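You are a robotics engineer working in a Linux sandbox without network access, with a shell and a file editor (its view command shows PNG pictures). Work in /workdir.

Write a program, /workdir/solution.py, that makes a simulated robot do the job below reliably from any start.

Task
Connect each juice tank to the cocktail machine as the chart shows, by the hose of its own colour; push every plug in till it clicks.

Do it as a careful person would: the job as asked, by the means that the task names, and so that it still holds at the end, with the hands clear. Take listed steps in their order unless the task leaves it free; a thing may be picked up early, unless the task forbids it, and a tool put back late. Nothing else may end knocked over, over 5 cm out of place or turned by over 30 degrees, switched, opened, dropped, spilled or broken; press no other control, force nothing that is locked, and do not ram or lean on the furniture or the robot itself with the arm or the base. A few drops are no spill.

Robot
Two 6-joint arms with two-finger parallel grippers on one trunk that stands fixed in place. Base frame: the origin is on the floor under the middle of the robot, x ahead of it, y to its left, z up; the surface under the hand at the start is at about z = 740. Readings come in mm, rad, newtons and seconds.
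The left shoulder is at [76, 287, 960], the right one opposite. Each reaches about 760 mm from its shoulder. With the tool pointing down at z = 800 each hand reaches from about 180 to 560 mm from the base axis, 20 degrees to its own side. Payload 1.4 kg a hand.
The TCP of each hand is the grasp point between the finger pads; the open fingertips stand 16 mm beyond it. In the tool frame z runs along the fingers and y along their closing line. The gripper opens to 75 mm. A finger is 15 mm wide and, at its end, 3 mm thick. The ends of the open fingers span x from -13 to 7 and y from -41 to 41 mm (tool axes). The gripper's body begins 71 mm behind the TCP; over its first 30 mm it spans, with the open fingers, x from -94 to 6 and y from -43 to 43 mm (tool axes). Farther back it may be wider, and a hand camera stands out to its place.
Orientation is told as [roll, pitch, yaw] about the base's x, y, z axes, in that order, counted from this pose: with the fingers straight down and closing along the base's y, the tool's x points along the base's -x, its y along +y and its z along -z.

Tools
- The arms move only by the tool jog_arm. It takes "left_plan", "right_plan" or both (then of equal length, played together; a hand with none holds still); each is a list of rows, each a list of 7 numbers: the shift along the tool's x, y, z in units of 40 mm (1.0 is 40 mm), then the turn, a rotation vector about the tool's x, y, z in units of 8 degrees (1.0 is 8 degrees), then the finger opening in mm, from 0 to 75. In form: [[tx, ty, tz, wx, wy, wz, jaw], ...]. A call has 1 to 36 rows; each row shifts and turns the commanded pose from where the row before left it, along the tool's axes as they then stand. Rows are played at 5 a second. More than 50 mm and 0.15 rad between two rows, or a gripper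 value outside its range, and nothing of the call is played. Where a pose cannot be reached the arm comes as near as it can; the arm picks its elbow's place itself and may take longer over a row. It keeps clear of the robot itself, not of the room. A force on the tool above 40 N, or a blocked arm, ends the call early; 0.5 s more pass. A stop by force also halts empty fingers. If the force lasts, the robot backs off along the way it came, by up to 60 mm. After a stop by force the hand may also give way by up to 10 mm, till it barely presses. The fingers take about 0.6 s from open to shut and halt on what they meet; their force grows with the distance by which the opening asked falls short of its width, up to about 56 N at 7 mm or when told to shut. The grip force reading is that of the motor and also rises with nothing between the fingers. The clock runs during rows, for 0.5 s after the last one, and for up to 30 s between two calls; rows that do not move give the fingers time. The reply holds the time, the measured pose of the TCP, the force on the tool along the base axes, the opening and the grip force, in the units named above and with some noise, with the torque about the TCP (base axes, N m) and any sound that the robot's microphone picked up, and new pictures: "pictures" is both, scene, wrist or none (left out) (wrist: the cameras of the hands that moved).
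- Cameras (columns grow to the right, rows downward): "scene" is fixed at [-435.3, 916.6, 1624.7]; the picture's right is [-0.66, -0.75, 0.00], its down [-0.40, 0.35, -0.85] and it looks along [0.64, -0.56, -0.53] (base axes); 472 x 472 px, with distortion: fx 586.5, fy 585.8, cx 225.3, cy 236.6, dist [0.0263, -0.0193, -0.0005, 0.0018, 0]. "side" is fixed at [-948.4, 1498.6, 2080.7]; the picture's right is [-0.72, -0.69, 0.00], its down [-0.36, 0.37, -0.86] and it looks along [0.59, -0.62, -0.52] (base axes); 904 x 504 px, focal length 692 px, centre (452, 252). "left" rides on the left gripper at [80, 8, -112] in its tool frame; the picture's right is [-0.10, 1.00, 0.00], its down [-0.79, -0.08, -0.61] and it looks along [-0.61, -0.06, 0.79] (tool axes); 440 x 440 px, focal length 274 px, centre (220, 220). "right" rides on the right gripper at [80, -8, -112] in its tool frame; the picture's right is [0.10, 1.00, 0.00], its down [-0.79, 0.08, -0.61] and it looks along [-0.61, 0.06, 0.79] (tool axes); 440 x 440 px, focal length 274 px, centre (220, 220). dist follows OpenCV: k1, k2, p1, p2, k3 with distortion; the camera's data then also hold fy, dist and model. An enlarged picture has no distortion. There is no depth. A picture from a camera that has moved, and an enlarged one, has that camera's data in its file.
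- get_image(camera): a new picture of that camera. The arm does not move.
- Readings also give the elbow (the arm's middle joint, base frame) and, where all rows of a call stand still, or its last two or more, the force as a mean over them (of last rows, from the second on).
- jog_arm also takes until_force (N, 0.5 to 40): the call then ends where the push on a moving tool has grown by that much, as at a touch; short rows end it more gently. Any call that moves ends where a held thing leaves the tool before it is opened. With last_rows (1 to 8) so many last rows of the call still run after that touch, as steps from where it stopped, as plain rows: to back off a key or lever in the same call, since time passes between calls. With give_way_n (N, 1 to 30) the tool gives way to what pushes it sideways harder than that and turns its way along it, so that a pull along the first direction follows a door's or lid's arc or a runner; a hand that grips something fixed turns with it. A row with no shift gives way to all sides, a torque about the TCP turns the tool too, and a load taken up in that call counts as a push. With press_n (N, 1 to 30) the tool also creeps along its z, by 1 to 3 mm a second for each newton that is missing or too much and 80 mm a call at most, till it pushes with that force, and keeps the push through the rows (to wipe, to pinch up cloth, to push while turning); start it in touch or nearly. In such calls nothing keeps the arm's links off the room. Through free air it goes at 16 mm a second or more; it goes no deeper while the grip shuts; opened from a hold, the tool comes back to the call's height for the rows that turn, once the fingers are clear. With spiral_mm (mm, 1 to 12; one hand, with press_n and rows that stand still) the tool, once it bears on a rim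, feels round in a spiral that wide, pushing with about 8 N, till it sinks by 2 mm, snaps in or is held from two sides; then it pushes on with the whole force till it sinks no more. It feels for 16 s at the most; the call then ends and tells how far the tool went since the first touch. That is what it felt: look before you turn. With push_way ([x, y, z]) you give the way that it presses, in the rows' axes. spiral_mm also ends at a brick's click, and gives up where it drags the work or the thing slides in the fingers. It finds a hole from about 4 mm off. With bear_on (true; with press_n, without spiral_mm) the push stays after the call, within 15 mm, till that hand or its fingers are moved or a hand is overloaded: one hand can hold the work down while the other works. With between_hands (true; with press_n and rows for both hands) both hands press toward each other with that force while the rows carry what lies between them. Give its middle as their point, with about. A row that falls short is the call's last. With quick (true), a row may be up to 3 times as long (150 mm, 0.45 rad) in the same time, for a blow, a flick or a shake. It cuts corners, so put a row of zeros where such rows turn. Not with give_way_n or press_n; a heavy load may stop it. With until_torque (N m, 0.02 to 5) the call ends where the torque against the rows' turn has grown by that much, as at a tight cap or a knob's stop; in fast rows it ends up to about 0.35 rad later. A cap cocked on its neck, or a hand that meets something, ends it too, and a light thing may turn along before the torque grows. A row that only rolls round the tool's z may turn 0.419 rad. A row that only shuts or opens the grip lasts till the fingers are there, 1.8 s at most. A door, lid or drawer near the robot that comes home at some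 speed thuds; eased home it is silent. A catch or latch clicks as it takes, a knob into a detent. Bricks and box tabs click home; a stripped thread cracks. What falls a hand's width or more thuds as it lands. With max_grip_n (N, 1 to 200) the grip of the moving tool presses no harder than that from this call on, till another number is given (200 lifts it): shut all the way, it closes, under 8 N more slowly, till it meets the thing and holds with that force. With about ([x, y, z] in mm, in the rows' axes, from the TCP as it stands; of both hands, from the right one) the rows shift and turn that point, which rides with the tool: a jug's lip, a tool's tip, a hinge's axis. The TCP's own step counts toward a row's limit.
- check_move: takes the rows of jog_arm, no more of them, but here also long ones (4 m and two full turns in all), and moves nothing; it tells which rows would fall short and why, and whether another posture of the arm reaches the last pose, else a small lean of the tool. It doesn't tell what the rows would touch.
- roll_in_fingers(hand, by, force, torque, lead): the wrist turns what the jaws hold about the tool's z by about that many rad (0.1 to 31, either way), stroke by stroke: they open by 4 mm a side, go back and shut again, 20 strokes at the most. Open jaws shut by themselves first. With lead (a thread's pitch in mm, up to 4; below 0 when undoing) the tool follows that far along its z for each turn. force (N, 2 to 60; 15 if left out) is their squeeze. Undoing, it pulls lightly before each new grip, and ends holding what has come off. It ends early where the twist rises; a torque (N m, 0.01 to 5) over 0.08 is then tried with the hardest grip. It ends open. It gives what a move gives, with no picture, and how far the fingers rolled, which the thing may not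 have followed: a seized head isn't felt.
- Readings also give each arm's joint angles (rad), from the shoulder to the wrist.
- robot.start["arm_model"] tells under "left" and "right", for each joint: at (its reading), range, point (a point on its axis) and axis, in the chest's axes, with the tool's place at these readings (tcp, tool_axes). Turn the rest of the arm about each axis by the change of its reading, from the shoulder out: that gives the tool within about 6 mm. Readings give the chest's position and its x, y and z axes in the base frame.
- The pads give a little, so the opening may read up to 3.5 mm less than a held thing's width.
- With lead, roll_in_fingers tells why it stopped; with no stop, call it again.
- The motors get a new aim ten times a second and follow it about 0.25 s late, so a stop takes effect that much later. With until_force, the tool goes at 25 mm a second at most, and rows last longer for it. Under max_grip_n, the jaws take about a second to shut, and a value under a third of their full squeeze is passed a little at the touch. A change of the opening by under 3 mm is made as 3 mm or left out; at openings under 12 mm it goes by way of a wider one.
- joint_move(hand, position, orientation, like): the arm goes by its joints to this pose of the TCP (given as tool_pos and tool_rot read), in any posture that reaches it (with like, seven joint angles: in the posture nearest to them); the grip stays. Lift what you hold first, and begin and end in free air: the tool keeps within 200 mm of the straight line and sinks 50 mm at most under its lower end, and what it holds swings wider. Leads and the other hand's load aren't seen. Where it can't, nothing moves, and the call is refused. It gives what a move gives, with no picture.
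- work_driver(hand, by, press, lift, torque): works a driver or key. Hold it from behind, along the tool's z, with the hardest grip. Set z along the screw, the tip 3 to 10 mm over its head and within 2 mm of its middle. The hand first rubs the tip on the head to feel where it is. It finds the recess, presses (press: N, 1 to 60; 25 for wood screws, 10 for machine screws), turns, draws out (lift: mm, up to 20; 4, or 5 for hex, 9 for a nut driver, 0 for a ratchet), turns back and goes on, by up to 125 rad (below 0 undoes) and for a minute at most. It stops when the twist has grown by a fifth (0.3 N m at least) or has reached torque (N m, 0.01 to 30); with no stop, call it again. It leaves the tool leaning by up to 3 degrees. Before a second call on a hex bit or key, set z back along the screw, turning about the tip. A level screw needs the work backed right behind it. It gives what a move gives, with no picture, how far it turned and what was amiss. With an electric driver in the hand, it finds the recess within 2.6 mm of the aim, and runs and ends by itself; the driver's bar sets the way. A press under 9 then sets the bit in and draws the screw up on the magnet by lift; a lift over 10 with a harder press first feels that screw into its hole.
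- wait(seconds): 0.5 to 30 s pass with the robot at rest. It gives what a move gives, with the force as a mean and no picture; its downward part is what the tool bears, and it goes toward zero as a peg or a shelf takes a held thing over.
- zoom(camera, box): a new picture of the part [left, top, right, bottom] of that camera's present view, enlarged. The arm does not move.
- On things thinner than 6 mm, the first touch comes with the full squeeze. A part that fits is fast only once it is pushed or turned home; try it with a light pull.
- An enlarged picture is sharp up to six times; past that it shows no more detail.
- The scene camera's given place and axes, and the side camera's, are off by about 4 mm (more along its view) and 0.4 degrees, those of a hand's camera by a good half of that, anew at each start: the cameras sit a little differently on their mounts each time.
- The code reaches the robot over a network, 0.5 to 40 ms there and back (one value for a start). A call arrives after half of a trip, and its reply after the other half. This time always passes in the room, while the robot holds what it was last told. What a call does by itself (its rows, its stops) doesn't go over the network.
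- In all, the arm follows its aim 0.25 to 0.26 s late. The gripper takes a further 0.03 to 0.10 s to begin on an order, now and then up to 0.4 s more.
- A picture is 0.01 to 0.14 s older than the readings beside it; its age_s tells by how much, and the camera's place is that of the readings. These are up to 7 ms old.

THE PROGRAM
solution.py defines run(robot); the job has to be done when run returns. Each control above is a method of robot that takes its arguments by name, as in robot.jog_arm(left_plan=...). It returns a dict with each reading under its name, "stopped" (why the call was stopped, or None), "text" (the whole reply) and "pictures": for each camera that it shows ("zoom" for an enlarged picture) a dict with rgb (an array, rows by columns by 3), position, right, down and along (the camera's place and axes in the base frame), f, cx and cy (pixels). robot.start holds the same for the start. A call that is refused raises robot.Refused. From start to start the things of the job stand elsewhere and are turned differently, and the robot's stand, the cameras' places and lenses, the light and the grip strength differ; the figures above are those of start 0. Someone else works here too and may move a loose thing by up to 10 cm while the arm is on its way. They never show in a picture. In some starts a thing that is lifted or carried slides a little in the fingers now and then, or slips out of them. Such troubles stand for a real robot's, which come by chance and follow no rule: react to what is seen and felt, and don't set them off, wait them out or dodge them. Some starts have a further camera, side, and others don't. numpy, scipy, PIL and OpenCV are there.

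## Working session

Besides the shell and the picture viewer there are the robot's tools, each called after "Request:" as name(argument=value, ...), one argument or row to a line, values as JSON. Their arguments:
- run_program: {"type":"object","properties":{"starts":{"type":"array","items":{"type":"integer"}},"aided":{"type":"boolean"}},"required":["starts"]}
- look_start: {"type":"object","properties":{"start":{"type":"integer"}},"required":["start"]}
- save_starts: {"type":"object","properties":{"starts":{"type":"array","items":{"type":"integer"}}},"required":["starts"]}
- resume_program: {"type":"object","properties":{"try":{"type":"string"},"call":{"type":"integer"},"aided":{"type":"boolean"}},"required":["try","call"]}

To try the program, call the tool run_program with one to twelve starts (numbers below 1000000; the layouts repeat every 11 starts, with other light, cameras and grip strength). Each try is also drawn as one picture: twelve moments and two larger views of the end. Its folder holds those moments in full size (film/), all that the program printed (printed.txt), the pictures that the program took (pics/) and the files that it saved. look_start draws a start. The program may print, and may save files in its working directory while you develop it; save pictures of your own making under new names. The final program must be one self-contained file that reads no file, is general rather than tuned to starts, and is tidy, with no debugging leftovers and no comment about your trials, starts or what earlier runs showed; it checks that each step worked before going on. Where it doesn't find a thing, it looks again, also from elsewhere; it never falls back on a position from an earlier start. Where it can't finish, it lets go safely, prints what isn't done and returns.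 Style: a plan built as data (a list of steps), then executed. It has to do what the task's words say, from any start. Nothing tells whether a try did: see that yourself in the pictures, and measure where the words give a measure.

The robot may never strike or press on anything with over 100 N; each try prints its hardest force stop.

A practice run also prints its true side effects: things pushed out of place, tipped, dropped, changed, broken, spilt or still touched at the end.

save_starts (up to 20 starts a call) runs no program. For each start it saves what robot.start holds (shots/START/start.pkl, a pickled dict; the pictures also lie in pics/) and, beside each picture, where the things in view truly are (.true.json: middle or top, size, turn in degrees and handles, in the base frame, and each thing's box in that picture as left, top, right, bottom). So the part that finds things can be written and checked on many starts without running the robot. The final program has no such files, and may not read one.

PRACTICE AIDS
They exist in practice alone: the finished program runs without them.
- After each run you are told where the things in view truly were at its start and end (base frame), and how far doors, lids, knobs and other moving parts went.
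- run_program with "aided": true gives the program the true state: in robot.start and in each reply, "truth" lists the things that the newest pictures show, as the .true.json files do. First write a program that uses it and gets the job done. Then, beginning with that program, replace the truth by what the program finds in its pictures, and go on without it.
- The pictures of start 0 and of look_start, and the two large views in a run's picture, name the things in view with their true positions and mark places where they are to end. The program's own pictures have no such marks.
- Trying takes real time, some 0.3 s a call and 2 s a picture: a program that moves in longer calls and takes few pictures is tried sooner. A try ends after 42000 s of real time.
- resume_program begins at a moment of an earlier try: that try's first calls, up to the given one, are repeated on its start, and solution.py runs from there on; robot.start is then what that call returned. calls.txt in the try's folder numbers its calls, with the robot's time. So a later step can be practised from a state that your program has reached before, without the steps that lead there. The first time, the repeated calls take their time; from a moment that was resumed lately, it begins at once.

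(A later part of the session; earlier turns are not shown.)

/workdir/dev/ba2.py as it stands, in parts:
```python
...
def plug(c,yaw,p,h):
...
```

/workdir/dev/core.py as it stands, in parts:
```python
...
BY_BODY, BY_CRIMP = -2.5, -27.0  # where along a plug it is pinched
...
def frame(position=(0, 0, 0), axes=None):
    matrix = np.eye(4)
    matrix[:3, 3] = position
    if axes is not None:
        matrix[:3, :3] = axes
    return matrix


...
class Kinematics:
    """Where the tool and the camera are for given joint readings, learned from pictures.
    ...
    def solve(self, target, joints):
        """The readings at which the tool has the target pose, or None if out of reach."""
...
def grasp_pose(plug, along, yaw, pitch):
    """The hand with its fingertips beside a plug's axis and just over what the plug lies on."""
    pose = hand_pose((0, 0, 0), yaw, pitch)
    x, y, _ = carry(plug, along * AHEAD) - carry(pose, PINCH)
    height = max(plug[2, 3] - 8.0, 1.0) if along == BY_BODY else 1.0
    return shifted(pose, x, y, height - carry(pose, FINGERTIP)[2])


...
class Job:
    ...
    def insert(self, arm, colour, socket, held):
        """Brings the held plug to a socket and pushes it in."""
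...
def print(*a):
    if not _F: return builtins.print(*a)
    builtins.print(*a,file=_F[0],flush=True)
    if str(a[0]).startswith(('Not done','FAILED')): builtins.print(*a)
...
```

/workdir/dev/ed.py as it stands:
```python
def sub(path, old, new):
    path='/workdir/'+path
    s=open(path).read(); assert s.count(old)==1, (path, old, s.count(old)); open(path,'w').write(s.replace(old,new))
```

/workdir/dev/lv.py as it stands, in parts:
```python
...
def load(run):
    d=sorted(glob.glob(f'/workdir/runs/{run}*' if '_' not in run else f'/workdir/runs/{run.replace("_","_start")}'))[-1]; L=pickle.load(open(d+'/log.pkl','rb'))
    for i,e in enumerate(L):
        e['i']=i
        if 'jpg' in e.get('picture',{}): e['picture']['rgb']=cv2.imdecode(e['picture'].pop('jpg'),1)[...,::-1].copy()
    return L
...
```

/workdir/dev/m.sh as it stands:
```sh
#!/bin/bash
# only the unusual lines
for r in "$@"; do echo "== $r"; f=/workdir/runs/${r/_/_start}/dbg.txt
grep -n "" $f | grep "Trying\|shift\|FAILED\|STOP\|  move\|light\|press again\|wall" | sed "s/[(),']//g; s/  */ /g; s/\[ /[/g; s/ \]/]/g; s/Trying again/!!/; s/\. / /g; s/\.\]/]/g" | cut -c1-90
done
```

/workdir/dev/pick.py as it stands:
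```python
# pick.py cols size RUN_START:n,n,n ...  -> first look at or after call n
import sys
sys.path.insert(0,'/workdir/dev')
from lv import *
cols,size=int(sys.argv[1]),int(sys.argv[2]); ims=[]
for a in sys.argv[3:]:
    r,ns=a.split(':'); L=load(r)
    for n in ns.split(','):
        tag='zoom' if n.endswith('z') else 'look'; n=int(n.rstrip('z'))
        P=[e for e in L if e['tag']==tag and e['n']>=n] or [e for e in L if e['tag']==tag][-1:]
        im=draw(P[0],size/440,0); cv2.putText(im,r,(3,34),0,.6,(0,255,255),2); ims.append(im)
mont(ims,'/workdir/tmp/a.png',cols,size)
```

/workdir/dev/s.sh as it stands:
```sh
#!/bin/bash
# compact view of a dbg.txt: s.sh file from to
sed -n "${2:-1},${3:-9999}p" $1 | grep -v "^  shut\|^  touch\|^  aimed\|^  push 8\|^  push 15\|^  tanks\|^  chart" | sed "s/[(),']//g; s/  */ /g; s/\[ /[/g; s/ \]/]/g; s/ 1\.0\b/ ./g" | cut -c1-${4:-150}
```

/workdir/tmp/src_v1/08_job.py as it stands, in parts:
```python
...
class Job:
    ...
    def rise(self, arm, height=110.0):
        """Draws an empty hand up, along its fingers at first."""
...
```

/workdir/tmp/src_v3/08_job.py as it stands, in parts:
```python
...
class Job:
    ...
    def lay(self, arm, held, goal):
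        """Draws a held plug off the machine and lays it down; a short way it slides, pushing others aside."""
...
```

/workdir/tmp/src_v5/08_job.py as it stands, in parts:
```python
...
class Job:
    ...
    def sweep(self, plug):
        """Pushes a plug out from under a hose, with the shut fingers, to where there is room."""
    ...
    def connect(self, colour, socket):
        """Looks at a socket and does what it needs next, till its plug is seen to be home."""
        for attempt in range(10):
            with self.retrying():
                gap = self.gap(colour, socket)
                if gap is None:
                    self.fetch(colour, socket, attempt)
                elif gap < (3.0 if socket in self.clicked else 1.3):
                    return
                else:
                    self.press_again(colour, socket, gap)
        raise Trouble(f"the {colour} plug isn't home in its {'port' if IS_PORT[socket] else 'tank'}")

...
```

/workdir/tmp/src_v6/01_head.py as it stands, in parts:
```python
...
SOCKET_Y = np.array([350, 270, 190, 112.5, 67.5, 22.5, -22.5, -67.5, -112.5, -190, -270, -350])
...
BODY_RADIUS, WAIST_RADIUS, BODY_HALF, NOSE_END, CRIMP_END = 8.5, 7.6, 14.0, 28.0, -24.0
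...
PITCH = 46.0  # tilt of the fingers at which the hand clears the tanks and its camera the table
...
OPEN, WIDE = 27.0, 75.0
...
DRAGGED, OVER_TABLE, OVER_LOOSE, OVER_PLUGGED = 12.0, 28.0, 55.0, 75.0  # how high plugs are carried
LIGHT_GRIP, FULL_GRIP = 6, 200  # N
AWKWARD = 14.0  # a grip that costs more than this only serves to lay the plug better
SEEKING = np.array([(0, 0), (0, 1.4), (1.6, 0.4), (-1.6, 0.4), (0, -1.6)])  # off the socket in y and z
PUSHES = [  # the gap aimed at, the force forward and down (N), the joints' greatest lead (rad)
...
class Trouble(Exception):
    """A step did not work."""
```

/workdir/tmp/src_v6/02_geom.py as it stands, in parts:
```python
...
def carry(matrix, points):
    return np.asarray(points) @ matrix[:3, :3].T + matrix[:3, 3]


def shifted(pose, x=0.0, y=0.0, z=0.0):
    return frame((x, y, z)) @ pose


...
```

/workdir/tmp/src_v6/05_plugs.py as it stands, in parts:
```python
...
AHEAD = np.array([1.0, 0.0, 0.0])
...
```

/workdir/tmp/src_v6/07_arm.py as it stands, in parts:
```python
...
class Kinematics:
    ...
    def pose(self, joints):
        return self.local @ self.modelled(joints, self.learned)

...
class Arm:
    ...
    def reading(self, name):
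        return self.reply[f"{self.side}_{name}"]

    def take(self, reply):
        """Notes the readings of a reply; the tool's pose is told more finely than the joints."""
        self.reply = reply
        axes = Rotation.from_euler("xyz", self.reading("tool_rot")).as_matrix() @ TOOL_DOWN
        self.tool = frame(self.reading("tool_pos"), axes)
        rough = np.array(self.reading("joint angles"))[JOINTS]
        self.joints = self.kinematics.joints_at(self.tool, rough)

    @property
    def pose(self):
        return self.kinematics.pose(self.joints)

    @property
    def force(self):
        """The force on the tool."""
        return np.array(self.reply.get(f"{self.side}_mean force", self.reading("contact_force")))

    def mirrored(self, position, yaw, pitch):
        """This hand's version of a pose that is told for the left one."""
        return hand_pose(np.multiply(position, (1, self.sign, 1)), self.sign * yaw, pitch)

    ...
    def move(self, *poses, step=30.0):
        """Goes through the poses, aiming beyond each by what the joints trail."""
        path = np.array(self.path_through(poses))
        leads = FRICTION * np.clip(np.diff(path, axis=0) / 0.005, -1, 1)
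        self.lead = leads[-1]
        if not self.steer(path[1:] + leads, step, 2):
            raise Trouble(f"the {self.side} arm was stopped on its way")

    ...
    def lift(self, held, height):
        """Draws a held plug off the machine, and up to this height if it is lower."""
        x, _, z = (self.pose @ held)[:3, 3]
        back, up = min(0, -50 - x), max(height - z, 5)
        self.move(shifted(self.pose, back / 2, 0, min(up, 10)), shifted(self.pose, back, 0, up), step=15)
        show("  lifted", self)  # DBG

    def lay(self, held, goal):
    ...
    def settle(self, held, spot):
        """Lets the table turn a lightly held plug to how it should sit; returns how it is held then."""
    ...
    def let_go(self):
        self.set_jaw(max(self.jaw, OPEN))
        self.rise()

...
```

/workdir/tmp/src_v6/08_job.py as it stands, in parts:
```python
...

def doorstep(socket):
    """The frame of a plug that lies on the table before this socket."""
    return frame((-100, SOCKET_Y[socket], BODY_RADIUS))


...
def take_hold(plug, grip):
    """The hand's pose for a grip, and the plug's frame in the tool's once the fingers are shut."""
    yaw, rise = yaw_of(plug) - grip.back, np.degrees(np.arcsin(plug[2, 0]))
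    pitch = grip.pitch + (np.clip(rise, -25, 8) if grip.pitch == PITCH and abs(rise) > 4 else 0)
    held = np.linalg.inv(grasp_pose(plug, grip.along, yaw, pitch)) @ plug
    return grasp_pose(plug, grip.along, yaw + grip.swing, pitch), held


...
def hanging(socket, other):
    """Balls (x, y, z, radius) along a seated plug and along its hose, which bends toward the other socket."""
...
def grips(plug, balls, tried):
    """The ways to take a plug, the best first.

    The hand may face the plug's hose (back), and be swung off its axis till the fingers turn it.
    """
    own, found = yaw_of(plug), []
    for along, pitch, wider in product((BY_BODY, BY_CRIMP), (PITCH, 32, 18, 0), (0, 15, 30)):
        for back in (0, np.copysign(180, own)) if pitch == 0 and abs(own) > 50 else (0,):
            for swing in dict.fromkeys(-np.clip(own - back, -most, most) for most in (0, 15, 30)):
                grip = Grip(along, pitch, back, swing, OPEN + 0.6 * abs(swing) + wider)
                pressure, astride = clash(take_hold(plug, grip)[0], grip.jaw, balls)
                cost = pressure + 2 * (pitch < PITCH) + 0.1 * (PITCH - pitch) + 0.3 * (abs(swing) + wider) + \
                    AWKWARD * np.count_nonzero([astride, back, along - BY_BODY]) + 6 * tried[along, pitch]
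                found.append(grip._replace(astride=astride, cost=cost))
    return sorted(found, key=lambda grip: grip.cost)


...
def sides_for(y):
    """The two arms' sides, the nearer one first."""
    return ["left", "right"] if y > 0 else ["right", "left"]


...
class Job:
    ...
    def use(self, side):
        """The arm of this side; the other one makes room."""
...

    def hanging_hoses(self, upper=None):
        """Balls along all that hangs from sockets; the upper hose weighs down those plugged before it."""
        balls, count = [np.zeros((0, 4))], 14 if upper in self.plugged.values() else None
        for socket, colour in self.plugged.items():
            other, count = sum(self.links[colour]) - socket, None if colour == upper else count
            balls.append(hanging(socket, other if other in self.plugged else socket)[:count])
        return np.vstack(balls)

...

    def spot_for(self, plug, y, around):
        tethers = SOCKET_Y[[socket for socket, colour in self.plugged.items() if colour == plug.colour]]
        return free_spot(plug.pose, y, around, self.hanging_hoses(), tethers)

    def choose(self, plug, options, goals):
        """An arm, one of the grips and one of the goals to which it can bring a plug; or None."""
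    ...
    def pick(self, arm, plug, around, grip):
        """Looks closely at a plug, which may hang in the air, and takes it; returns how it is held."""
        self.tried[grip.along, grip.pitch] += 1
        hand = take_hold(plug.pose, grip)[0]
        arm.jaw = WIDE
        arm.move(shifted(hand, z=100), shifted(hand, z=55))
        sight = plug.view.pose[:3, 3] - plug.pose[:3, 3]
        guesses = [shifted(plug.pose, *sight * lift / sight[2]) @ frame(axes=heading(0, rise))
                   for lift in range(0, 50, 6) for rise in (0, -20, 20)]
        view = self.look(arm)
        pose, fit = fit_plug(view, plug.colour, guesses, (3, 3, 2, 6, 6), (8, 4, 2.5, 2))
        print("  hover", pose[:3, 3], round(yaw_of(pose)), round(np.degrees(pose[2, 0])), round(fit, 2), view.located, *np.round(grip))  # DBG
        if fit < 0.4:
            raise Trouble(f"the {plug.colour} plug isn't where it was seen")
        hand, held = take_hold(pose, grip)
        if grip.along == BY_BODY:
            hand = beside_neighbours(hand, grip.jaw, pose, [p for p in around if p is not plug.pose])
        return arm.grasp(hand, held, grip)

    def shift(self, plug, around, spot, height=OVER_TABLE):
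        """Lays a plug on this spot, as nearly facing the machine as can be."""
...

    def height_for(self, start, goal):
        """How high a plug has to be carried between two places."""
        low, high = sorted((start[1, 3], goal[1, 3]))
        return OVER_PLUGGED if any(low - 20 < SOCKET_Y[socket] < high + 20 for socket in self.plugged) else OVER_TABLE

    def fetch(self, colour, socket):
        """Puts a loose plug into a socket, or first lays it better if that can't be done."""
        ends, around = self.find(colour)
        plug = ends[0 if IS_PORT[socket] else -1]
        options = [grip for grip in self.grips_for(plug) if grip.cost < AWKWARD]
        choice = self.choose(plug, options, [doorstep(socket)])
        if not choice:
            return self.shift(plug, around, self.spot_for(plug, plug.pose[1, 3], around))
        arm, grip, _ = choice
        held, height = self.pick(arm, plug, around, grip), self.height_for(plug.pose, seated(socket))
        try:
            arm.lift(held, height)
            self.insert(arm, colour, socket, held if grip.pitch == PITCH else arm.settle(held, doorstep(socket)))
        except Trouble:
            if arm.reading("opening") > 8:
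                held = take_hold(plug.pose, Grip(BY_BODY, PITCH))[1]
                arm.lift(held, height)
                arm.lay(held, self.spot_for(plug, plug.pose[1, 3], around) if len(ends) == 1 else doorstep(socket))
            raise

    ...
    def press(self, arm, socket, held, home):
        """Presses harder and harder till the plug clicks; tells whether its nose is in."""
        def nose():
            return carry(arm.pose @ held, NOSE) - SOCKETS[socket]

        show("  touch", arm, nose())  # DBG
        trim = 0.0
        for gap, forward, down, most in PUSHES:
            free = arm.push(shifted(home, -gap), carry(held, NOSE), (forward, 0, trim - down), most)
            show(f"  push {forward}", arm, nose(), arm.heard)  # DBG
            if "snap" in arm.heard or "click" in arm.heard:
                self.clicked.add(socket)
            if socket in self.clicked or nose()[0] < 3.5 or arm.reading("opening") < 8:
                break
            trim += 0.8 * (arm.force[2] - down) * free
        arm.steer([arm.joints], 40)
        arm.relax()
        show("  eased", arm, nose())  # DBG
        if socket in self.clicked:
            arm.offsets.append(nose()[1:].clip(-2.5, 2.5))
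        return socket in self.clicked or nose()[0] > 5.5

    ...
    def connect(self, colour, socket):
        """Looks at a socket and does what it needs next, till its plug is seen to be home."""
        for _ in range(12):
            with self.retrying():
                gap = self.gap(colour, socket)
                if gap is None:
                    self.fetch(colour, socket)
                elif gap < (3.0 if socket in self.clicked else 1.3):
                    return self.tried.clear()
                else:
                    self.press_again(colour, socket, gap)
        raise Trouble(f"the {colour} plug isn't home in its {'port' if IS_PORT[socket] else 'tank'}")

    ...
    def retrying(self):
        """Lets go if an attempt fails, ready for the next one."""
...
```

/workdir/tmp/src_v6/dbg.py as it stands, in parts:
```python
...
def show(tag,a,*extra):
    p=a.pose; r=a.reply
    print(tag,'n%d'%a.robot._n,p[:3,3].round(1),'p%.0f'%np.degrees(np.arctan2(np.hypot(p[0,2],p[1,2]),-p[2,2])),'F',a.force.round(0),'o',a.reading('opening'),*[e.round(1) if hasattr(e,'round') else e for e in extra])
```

```bash
cd /workdir && dev/s.sh runs/025_start1/dbg.txt 292 342 130; echo; dev/s.sh runs/025_start5/dbg.txt 298 336 130; echo;  dev/s.sh runs/025_start8/dbg.txt 162 184 130
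```

```text
 scan -270 True [b -68 -192 -34 .]
 scan -192 True [b -68 -192 -34 0.8]
 hover [-68.8 -191.9 8.77] -34 1 0.94 True -2.0 46.0 0.0 15.0 36.0 0.0 4.0
 down n848 [-80.8 -189.1 16.2] p46 F [-2. 1. 4.] o 35.8 [-1.8 -1.5 -0.3]
 lifted n850 [-88.5 -189.3 67.3] p43 F [5. 0. -12.] o 15.2
 held [0.23 0.22 0.92 0.94 0.11] 0.6 True [-3.99 -1.91 45.58]
 lifted n859 [-79.1 -216.1 69.4] p40 F [8. 8. -17.] o 15.2
 laid n860 [-85.7 -213.5 25.3] p48 F [1. 3. 2.] o 15.2
Trying again: the right hand is held off its goal by [-22. 46. -10.] mm.
 scan -270 True [b -65 -218 -41 .]
 scan -218 True [b -65 -218 -40 0.9]
 hover [-65.07 -217.64 8.68] -41 1 0.48 True -2.0 46.0 0.0 -0.0 27.0 0.0 11.0
Trying again: the right hand is held off its goal by [5. 2. 3.] mm.
 scan -270 True [b -64 -216 -40 .]
 scan -216 True [b -64 -216 -40 .]
 shift blue [-64. -216.] -40 to [-80. -226.]
 hover [-63.9 -216.55 8.65] -40 0 0.52 True -27.0 46.0 0.0 -0.0 27.0 0.0 14.0
 down n902 [-94.2 -195.6 16.2] p46 F [-0. 2. 2.] o 26.6 [-3.1 -1.9 -0.3]
Trying again: the fingers didnt close on the plug.
 scan -270 True [b -62 -212 -38 .]
 scan -212 True [b -62 -212 -38 0.9]
 shift blue [-62. -212.] -38 to [-80. -227.]
 hover [-61.9 -211.52 8.9] -38 1 0.7 True -27.0 32.0 0.0 -0.0 27.0 0.0 21.0
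 down n924 [-90. -192.3 18.5] p32 F [-1. -0. 3.] o 27.4 [-1.7 -1.2 0.7]
 lifted n926 [-90.4 -188. 33.7] p30 F [-0. 0. -3.] o 6.4
 laid n927 [-93.3 -209.7 33.2] p36 F [3. 3. 1.] o 6.2
 scan -270 True [b -66 -223 -44 .]
 scan -223 True [b -66 -223 -43 .]
 hover [-65.61 -223.41 8.77] -43 1 0.83 True -2.0 32.0 0.0 -0.0 27.0 0.0 3.0
 down n945 [-66.7 -214.7 25.1] p33 F [-1. 0. 7.] o 26.8 [5.8 2.9 7.5]
 down n946 [-67. -215.8 21.] p34 F [-1. -0. 8.] o 26.8 [5.8 1.9 3.5]
 lifted n948 [-70.4 -217.1 37.5] p33 F [-1. -1. -1.] o 15.4
 laid n949 [-108.3 -268. 22.3] p33 F [0. 1. 2.] o 15.4
 light n950 [-108.1 -267.8 21.9] p33 F [-0. 1. 3.] o 16.0
 turned n951 [-108.4 -264.8 16.] p49 F [-2. 0. 8.] o 16.2
 firm n952 [-108.3 -265. 16.] p49 F [-1. 0. 7.] o 15.6
 lifted n953 [-109.7 -264.9 34.9] p49 F [0. -1. -3.] o 15.6
 held [-0.34 0.36 0.22 -1.92 -0.17] 0.67 True [-2.18 -0.53 45.07]
 push 26 n969 [-18.9 -270.4 52.3] p47 F [-21. 1. -0.] o 15.6 [20. 0.5 5.5] 
 STOP stopped in row 5 right hand: the arm was blocked; the commanded pose is now the measured one stopped in row 5 right hand: th
 push 36 n971 [-20.1 -269.7 47.9] p46 F [2. 1. -2.] o 15.6 [18.7 1.2 0.8] snap
 eased n973 [-20.2 -269.6 47.8] p46 F [1. 0. -2.] o 15.6 [18.6 1.4 0.7]
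 scan -270 True []
 gap 10 0.87 [-0.17 0.65 0.04] 0.9 True

 scan -270 True [b -73 -194 -35 .]
 scan -194 True [b -73 -195 -35 .]
 hover [-73.08 -194.77 8.67] -35 1 0.94 True -2.0 46.0 0.0 15.0 36.0 0.0 4.0
 down n828 [-83.8 -190.4 17.2] p46 F [0. 1. 3.] o 35.5 [-0.6 -0. 0.8]
 lifted n830 [-90.4 -189.2 69.4] p43 F [7. 0. -15.] o 15.2
 held [0.14 -0.34 0.24 1.03 -0.71] 0.6 True [-3.17 -0.05 45.65]
 lifted n839 [-80.7 -217.7 71.] p40 F [7. 7. -15.] o 15.2
 laid n840 [-89. -214.6 22.6] p47 F [1. 3. 2.] o 15.2
Trying again: the right hand is held off its goal by [-27. 43. -15.] mm.
 scan -270 True [b -70 -222 -43 .]
 scan -222 True [b -70 -222 -43 .]
 hover [-69.33 -222.07 8.55] -42 0 0.79 True -2.0 32.0 0.0 -0.0 27.0 0.0 3.0
 down n855 [-70.7 -215.2 23.7] p33 F [-0. 0. 6.] o 27.0 [5.5 1.1 6.]
 down n856 [-70.2 -214.9 19.8] p33 F [-1. -0. 7.] o 27.0 [6.2 1.4 2.2]
 lifted n858 [-75.6 -217. 35.4] p33 F [-1. -0. -2.] o 15.2
 laid n859 [-109.9 -270. 20.8] p32 F [-1. 0. 5.] o 15.2
 light n860 [-109.7 -269.7 20.8] p33 F [-1. 1. 6.] o 16.0
 turned n861 [-110.9 -269.8 14.8] p49 F [-3. 0. 10.] o 16.2
 firm n862 [-110.7 -270. 14.9] p49 F [-2. -0. 8.] o 15.5
Trying again: the right arm cant reach [-111. -270. 25.].
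 scan -270 True [b -30 -152 -8 .]
 scan -152 True [b -30 -153 -8 .]
 hover [-30.06 -152.65 8.94] -8 0 0.94 True -2.0 46.0 0.0 8.0 32.0 0.0 9.0
 down n878 [-41.3 -152.1 18.4] p46 F [-1. 1. 4.] o 31.8 [-0.2 0.2 2.]
 down n879 [-40.8 -151.6 17.] p46 F [-2. -0. 3.] o 31.8 [0.4 0.6 0.6]
 lifted n881 [-62.3 -152. 80.8] p46 F [1. -1. -3.] o 15.5
 held [-0.06 0.09 0.31 -0.85 0.24] 0.73 True [-2.09 -0.56 44.96]
 eased n896 [-39.8 -269.3 48.4] p45 F [-2. 0. 1.] o 15.5 [-1.3 1.9 0.2]
 held [-0.11 -0.09 0.05 0.34 0.09] 0.8 True [-1.98 -0.62 45.3]
 push 26 n914 [-20.5 -269.9 53.5] p47 F [-21. 5. -2.] o 15.5 [18.2 1.1 6.5] snap
 eased n916 [-26.1 -268.6 49.] p45 F [1. 1. -1.] o 15.5 [12.4 2.5 1.1]

 hover [-76.52 154.93 8.67] 40 1 0.61 True -2.0 46.0 0.0 -0.0 27.0 0.0 6.0
 down n467 [-80.3 144.3 23.4] p47 F [-1. 2. 4.] o 27.3 [4.9 -3.6 7.1]
 down n468 [-79.3 143.9 20.5] p47 F [-2. -0. 5.] o 27.3 [6.1 -4. 4.3]
 down n469 [-79.3 144.2 18.5] p48 F [-1. 0. 6.] o 27.3 [6.4 -3.9 2.4]
 down n470 [-79.7 144.5 16.9] p49 F [0. -2. 6.] o 27.5 [6.2 -3.6 1.]
 lifted n472 [-84.3 150.7 33.] p49 F [0. 0. -2.] o 15.7
 held [-1.64 0.58 2.14 -11.44 1.84] 0.73 True [1.01 -2.72 36.94]
 laid n477 [-114.4 271.3 17.1] p36 F [-3. -1. 9.] o 15.7
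 light n478 [-114.4 271.1 17.] p36 F [-5. -1. 12.] o 15.9
 turned n479 [-113.1 270.3 16.4] p49 F [-8. -0. 15.] o 15.9
 firm n480 [-113. 270.5 16.5] p49 F [-5. -0. 9.] o 15.7
 lifted n481 [-111.9 270.1 35.9] p49 F [0. -0. -3.] o 15.4
 held [-0.76 0.42 1.64 -7.55 -0.4] 0.73 True [-1.99 -1.78 39.41]
 push 26 n494 [-19.6 272.5 51.1] p41 F [-22. -1. -0.] o 15.4 [18.2 2.8 4.5] 
 STOP stopped in row 4 left hand: the arm was blocked; the commanded pose is now the measured one stopped in row 4 left hand: the 
 push 36 n496 [-21.6 269.9 47.4] p40 F [2. -2. -3.] o 15.4 [16.1 -0. 0.5] snap
 eased n498 [-21.7 269.2 47.5] p40 F [2. -1. -2.] o 15.4 [16. -0.8 0.6]
 scan 270 True [o -64 77 27 .]
 gap 1 0.86 [0.03 -0.47 0.05] 0.9 True
```

```bash
cd /workdir && python3 dev/pick.py 3 420 025_1:836,842,851,855 025_5:821,835
```

```text
(no output)
```

View /workdir/tmp/a.png

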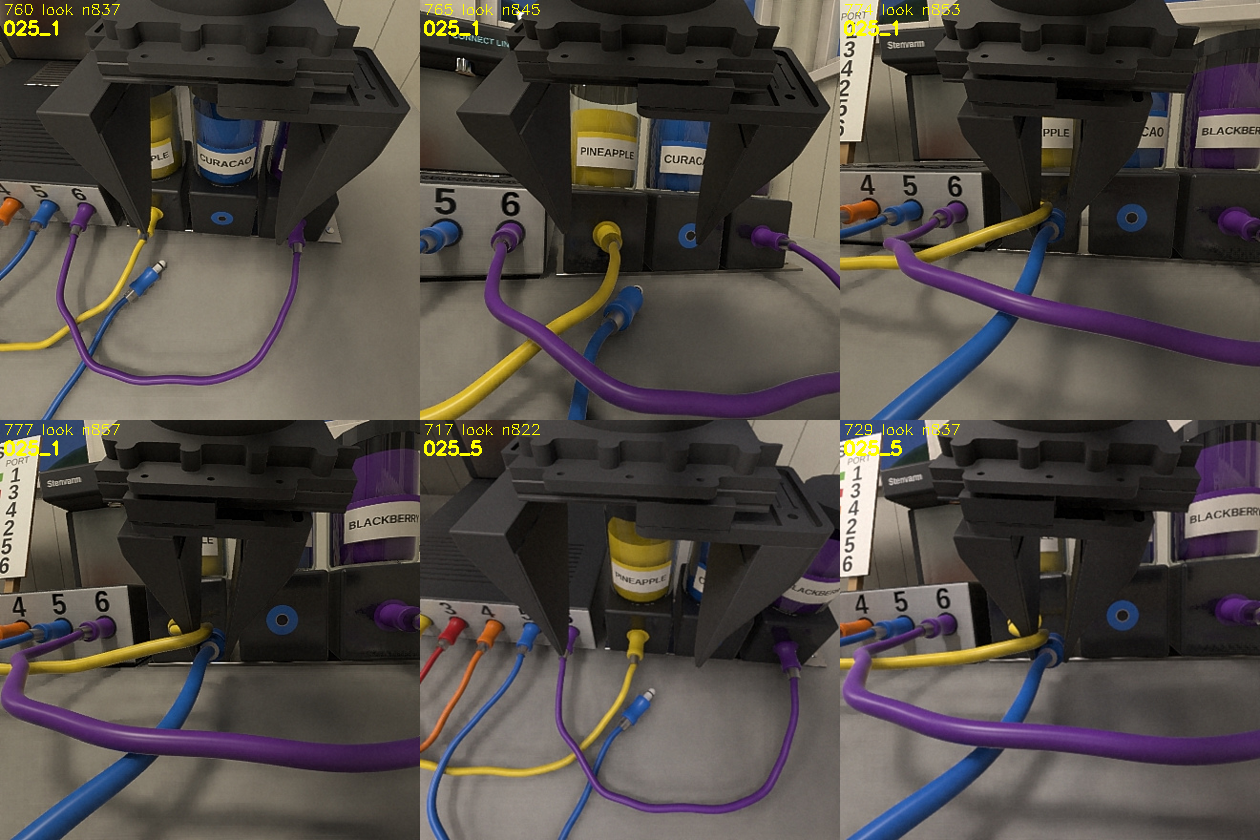

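```bash
cd /workdir && for f in runs/02[1-5]_start*/dbg.txt; do n=$(grep -n "STEP connect \['blue', 10" $f | head -1 | cut -d: -f1); [ -n "$n" ] && echo "$(echo $f | cut -c6-17) $(sed -n "$n,$((n+9))p" $f | grep "hover\|down\|lifted\|sweep\|shift" | sed 's/True.*//; s/down n[0-9]* \[[^]]*\]/d/; s/lifted n[0-9]* \[[^]]*\]/L/; s/  */ /g; s/\. / /g; s/\.\]/]/g' | tr -d '\n' | cut -c1-170)"; done
```

```text
024_start0/d  sweep blue [ -73 -197] -35 hover [ -69.55 -222.07 8.93] -43 1 0.97 
024_start10/  hover [ -80.86 -209.64 9.68] -42 3 0.94  d p46 F [1 0 3] o 27.3 [-0.6 -0.8 -0.2] L p46 F [-0 -0 -2] o 15.2
024_start2/d  sweep blue [ -69 -193] -35 hover [ -81.13 -214.73 8.95] -45 1 0.97 
024_start3/d  sweep blue [ -74 -198] -30 hover [ -72.95 -222.22 9.08] -45 0 0.97 
024_start4/d  hover [ -66.92 -216.67 9 ] -39 0 0.91  d p46 F [-0 -0 4] o 26.7 [1.9 0 3.3] d p46 F [-1 -1 5] o 26.7 [2.5 0.3 1.8] d p47 F [-1 -0 4] o 26.7 [2.3 0.3 0.5] L p46 F [-0 -0 
024_start6/d  sweep blue [ -72 -194] -35 hover [ -79.77 -210.54 8.79] -44 1 0.91 
024_start7/d  sweep blue [ -67 -190] -40 hover [ -75.28 -209.43 9 ] -43 0 0.91 
024_start9/d  sweep blue [ -75 -197] -35 hover [ -69.81 -220.42 8.78] -43 1 0.97 
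025_start1/d  hover [ -68.8 -191.9 8.77] -34 1 0.94  d p46 F [-2 1 4] o 35.8 [-1.8 -1.5 -0.3] L p43 F [ 5 0 -12] o 15.2 L p40 F [ 8 8 -17] o 15.2
025_start5/d  hover [ -73.08 -194.77 8.67] -35 1 0.94  d p46 F [0 1 3] o 35.5 [-0.6 -0 0.8] L p43 F [ 7 0 -15] o 15.2 L p40 F [ 7 7 -15] o 15.2
025_start8/d  hover [ -79.42 -203.69 8.76] -38 1 0.94  d p46 F [-0 1 3] o 27.0 [-0.5 0.9 1.3] L p46 F [-0 -0 -3] o 15.1
```

```bash
cd /workdir && grep -n "def sweep" -A22 tmp/src_v5/08_job.py; grep -n "def covered" -A10 tmp/src_v5/08_job.py; grep -n "covered(" -B2 -A3 tmp/src_v5/08_job.py | tail -22; grep -h "sweep" runs/02[0-4]_start*/dbg.txt | awk '{print $2}' | sort | uniq -c; grep -h -A2 "STEP clear \['blue'" runs/02[45]_start*/dbg.txt | grep scan | sed "s/[(),']//g" | grep -o "b -[0-9]* -[0-9]* -[0-9]*" | tr '\n' ';'
```

```text
222:    def sweep(self, plug):
223-        """Pushes a plug out from under a hose, with the shut fingers, to where there is room."""
224-        x, y, _ = carry(plug.pose, min(-BODY_HALF, -55 - plug.pose[0, 3]) * AHEAD)
225-        taken = SOCKET_Y[list(self.plugged)]
226-        tethers = [SOCKET_Y[socket] for socket, own in self.plugged.items() if own == plug.colour]
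227-        tank = SOCKET_Y[self.links[plug.colour][1]]
228-
229-        def cost(way):
230-            goal = plug.pose[1, 3] + way
231-            strain = sum(max(abs(goal - tether) - TRAIL - 30, 0) for tether in tethers)
232-            return strain + 0.2 * abs(way) + 0.1 * abs(goal - tank) - np.abs(taken - goal).min(initial=ROOM)
233-
234-        way = min([sign * way for sign in (1, -1) for way in range(15, 70, 5)], key=cost)
235-        print("  sweep", plug.colour, plug.pose[:2, 3].round(), way)  # DBG
236-        start = grasp_pose(frame((x, y - np.copysign(20, way), BODY_RADIUS)), 0, 0, PITCH)
237-        arm = self.use(sides_for(y)[0])
238-        arm.jaw = 0.0
239-        arm.move(shifted(start, z=100), shifted(start, z=50))
240-        arm.move(start, shifted(start, y=way + np.copysign(10, way)), step=8)
241-        show("  swept", arm)  # DBG
242-        arm.rise()
243-
244-    def fetch(self, colour, socket, attempt):
67:def covered(plug, colours):
68-    """Whether a hose of these colours hangs where it would get between the fingers."""
69-    window = [(along - z, across, z) for z in (12, 22, 32) for along in (-5, 5, 15)
70-              for across in range(-12, 13, 2)]
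71-    pixels = plug.view.project(carry(plug.pose, window))
72-    shares = [sample(plug.view.mask(colour).astype(np.float32), pixels).mean()
73-              for colour in set(colours) - {plug.colour}]
74-    print("  cover", round(sum(shares), 2))  # DBG
75-    return sum(shares) > 0.08
76-
77-
65-
66-
67:def covered(plug, colours):
68-    """Whether a hose of these colours hangs where it would get between the fingers."""
69-    window = [(along - z, across, z) for z in (12, 22, 32) for along in (-5, 5, 15)
70-              for across in range(-12, 13, 2)]
--
247-        plug = ends[0 if IS_PORT[socket] else -1]
248-        y, home = plug.pose[1, 3], seated(socket, 20)
249:        if attempt % 3 < 2 and covered(plug, self.plugged.values()):
250-            return self.sweep(plug)
251-        if attempt % 4 == 3:
252-            return self.shift(plug, around, free_spot(plug.pose, y, around), BY_HOSE + BY_BODY)
      6 blue
      7 orange
      1 purple
      6 red
b -73 -197 -35;b -89 -215 -46;b -69 -193 -33;b -74 -198 -35;b -67 -217 -39;b -72 -194 -34;b -67 -190 -31;b -74 -197 -35;b -69 -192 -34;b -73 -195 -34;b -79 -204 -38;
```

```bash
cd /workdir && cat > dev/t27.py <<'EOF'
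import sys,pickle
sys.path.insert(0,'/workdir/dev')
from core import *
L=pickle.load(open('/workdir/runs/025_start5/log.pkl','rb'))
e=[e for e in L if e.get('n')==862][0]
k=Kinematics(L[0]['start'],'right'); k.learned=e['learned']
print(e['joints'],k.limits.T,e['learned'][:6])
for y in (-350,-270,-190,-112,0):
  for x in (-70,-100,-130):
    r=[]
    for p in (46,50):
      h=grasp_pose(frame((x,y,8.5)),BY_BODY,0,p); j=k.solve(h,e['joints']); r.append(None if j is None else round(float(np.minimum(j-k.limits[:,0],k.limits[:,1]-j).min()),2))
    print((x,y),r,end='; ')
  print()
EOF
python3 dev/t27.py; python3 dev/pick.py 3 420 025_1:864,873 025_5:851
```

```text
[ 0.01  0.45  3.02 -1.24  1.62  0.13] [[-2.58 -1.54  0.03 -1.54  0.03 -2.06]
 [ 3.02  2.06  3.05  1.54  3.11  2.06]] [-32.4  -34.67  -4.94  -0.     0.01  -0.04]Traceback (most recent call last):
  File "/workdir/dev/t27.py", line 13, in <module>
    print((x,y),r,end='; ')
    ~~~~~^^^^^^^^^^^^^^^^^^
TypeError: print() got an unexpected keyword argument 'end'
```

View /workdir/tmp/a.png

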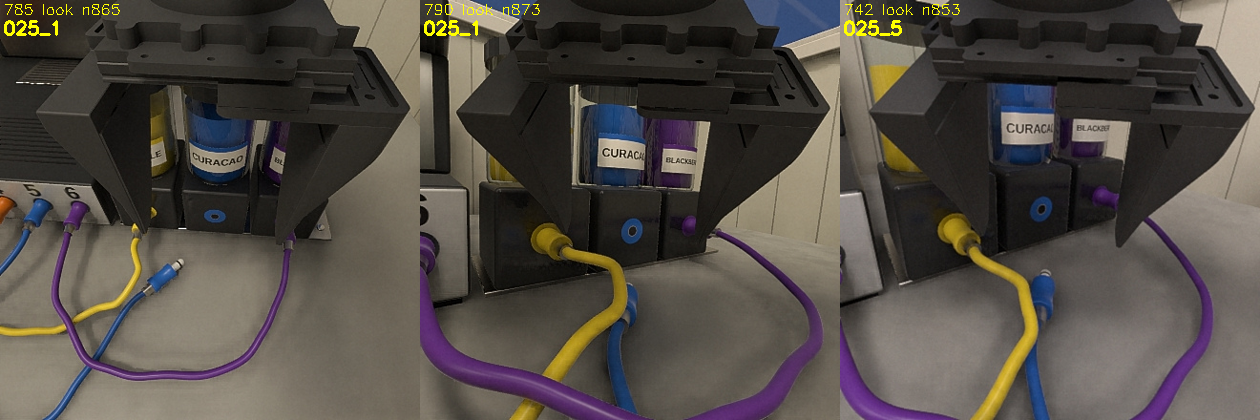

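```bash
cd /workdir && sed -i "s/print((x,y),r,end='; ')/builtins.print((x,y),r,end='; ')/" dev/t27.py && python3 dev/t27.py | tail -5; cat > /tmp/e.py <<'EOF'
import sys; sys.path.insert(0,'/workdir/dev')
from ed import sub
J='src/08_job.py'
s=open(J).read()
a=s.index('    def hanging_hoses'); b=s.index('    def spot_for')
s=s[:a]+'''    def hanging_hoses(self):
        ends = [link[::way] for link in self.links.values() for way in (1, -1)]
        return np.vstack([np.zeros((0, 4))] + [hanging(socket, other if other in self.plugged else socket)
                                               for socket, other in ends if socket in self.plugged])

    def grips_for(self, plug):
        return grips(plug.pose, self.hanging_hoses(), self.tried)

'''+s[b:]
open(J,'w').write(s)
sub(J,'''def doorstep(socket):
    """The frame of a plug that lies on the table before this socket."""
    return frame((-100, SOCKET_Y[socket], BODY_RADIUS))''','''def doorstep(socket, distance=70.0):
    """The frame of a plug that lies on the table before this socket."""
    return frame((-distance, SOCKET_Y[socket], BODY_RADIUS))''')
sub(J,'6 * tried[along, pitch]','3 * tried[along, pitch, astride]')
sub(J,'''        self.tried[grip.along, grip.pitch] += 1
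''','')
sub(J,'''        hand, held = take_hold(pose, grip)
        if grip.along''','''        self.tried[grip.along, grip.pitch, grip.astride] += 1
        hand, held = take_hold(pose, grip)
        if grip.along''')
sub(J,'''    def height_for(''','''    def sweep(self, plug, spot):
        """Pushes a plug sideways toward a spot, with the shut fingers."""
        x, y, _ = carry(plug.pose, min(-BODY_HALF, -55 - plug.pose[0, 3]) * AHEAD)
        way = spot[1, 3] - plug.pose[1, 3]
        print("  sweep", plug.colour, plug.pose[:2, 3].round(), round(way))  # DBG
        start = grasp_pose(frame((x, y - np.copysign(20, way), BODY_RADIUS)), 0, 0, PITCH)
        arm = self.use(sides_for(y)[0])
        arm.jaw = 0.0
        arm.move(shifted(start, z=100), shifted(start, z=50))
        arm.move(start, shifted(start, y=way + np.copysign(10, way)), step=8)
        arm.rise()

    def height_for(''')
sub(J,'''    def fetch(self, colour, socket):''','''    def fetch(self, colour, socket, attempt):''')
sub(J,'''        options = [grip for grip in self.grips_for(plug) if grip.cost < AWKWARD]
        choice = self.choose(plug, options, [doorstep(socket)])
        if not choice:
            return self.shift(plug, around, self.spot_for(plug, plug.pose[1, 3], around))
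        arm, grip, _ = choice
''','''        options, spot = self.grips_for(plug), self.spot_for(plug, plug.pose[1, 3], around)
        choice = self.choose(plug, [grip for grip in options if grip.cost < AWKWARD and attempt % 4 < 3],
                             [doorstep(socket), doorstep(socket, 100)])
        if not choice:
            covered = options[0].astride and attempt % 3 < 2
            return self.sweep(plug, spot) if covered else self.shift(plug, around, spot)
        arm, grip, rest = choice
''')
sub(J,'else arm.settle(held, doorstep(socket)))','else arm.settle(held, rest))')
sub(J,'arm.lay(held, self.spot_for(plug, plug.pose[1, 3], around) if len(ends) == 1 else doorstep(socket))','arm.lay(held, spot if len(ends) == 1 else doorstep(socket))')
sub(J,'''        for _ in range(12):
            with self.retrying():
                gap''','''        for attempt in range(12):
            with self.retrying():
                gap''')
sub(J,'self.fetch(colour, socket)\n','self.fetch(colour, socket, attempt)\n')
EOF
python3 /tmp/e.py && ./build.sh; grep -h "lifted" runs/02[45]_start*/dbg.txt | sed 's/.*F \[\([^]]*\)\].*/\1/' | awk '{printf "%d\n", sqrt($1*$1+$2*$2+$3*$3)}' | sort -n | uniq -c | tr '\n' ';'
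```

```text
(-70, -350) [0.23, 0.18]; (-100, -350) [0.12, 0.07]; (-130, -350) [None, None]; 
(-70, -270) [0.18, 0.13]; (-100, -270) [0.06, None]; (-130, -270) [None, None]; 
(-70, -190) [0.28, 0.22]; (-100, -190) [0.17, 0.12]; (-130, -190) [0.07, None]; 
(-70, -112) [0.47, 0.43]; (-100, -112) [0.39, 0.35]; (-130, -112) [0.32, 0.28]; 
(-70, 0) [0.88, 0.83]; (-100, 0) [0.82, 0.78]; (-130, 0) [0.77, 0.74]; 
      1 1;    143 2;    108 3;      2 4;      1 5;      1 6;      1 8;      1 13;      1 16;      1 17;      1 20;      1 23;
```

```bash
cd /workdir && cat > /tmp/e.py <<'EOF'
import sys; sys.path.insert(0,'/workdir/dev')
from ed import sub
J='src/08_job.py'; A='src/07_arm.py'
sub(A,'''        x, _, z = (self.pose @ held)[:3, 3]
        back, up = min(0, -50 - x), max(height - z, 5)
        self.move(shifted(self.pose, back / 2, 0, min(up, 10)), shifted(self.pose, back, 0, up), step=15)
        show("  lifted", self)  # DBG
''','''        start, (x, _, z) = self.pose, (self.pose @ held)[:3, 3]
        back, up = min(0, -50 - x), max(height - z, 5)
        self.move(shifted(start, back / 2, 0, min(up, 10)), shifted(start, back, 0, up), step=15)
        show("  lifted", self)  # DBG
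        if self.force[2] < -CAUGHT:
            self.move(start, step=15)
            self.let_go()
            raise Trouble("a hose holds the plug back")
''')
sub(A,'''    def mirrored(''','''    @property
    def holding(self):
        return self.jaw < OPEN and self.reading("opening") > 8

    def mirrored(''')
sub(J,'if arm.reading("opening") > 8:','if arm.holding:')
sub(J,'or arm.reading("opening") < 8:','or not arm.holding:')
sub('src/01_head.py','LIGHT_GRIP, FULL_GRIP = 6, 200  # N\n','LIGHT_GRIP, FULL_GRIP = 6, 200  # N\nCAUGHT = 10.0  # N; a plug that pulls down harder than this has caught a hose\n')
EOF
python3 /tmp/e.py && ./build.sh && python3 -c "import solution"; sed -i 's/"Trying\\|shift/"Trying\\|sweep\\|shift/' dev/m.sh
```

```text
(no output)
```

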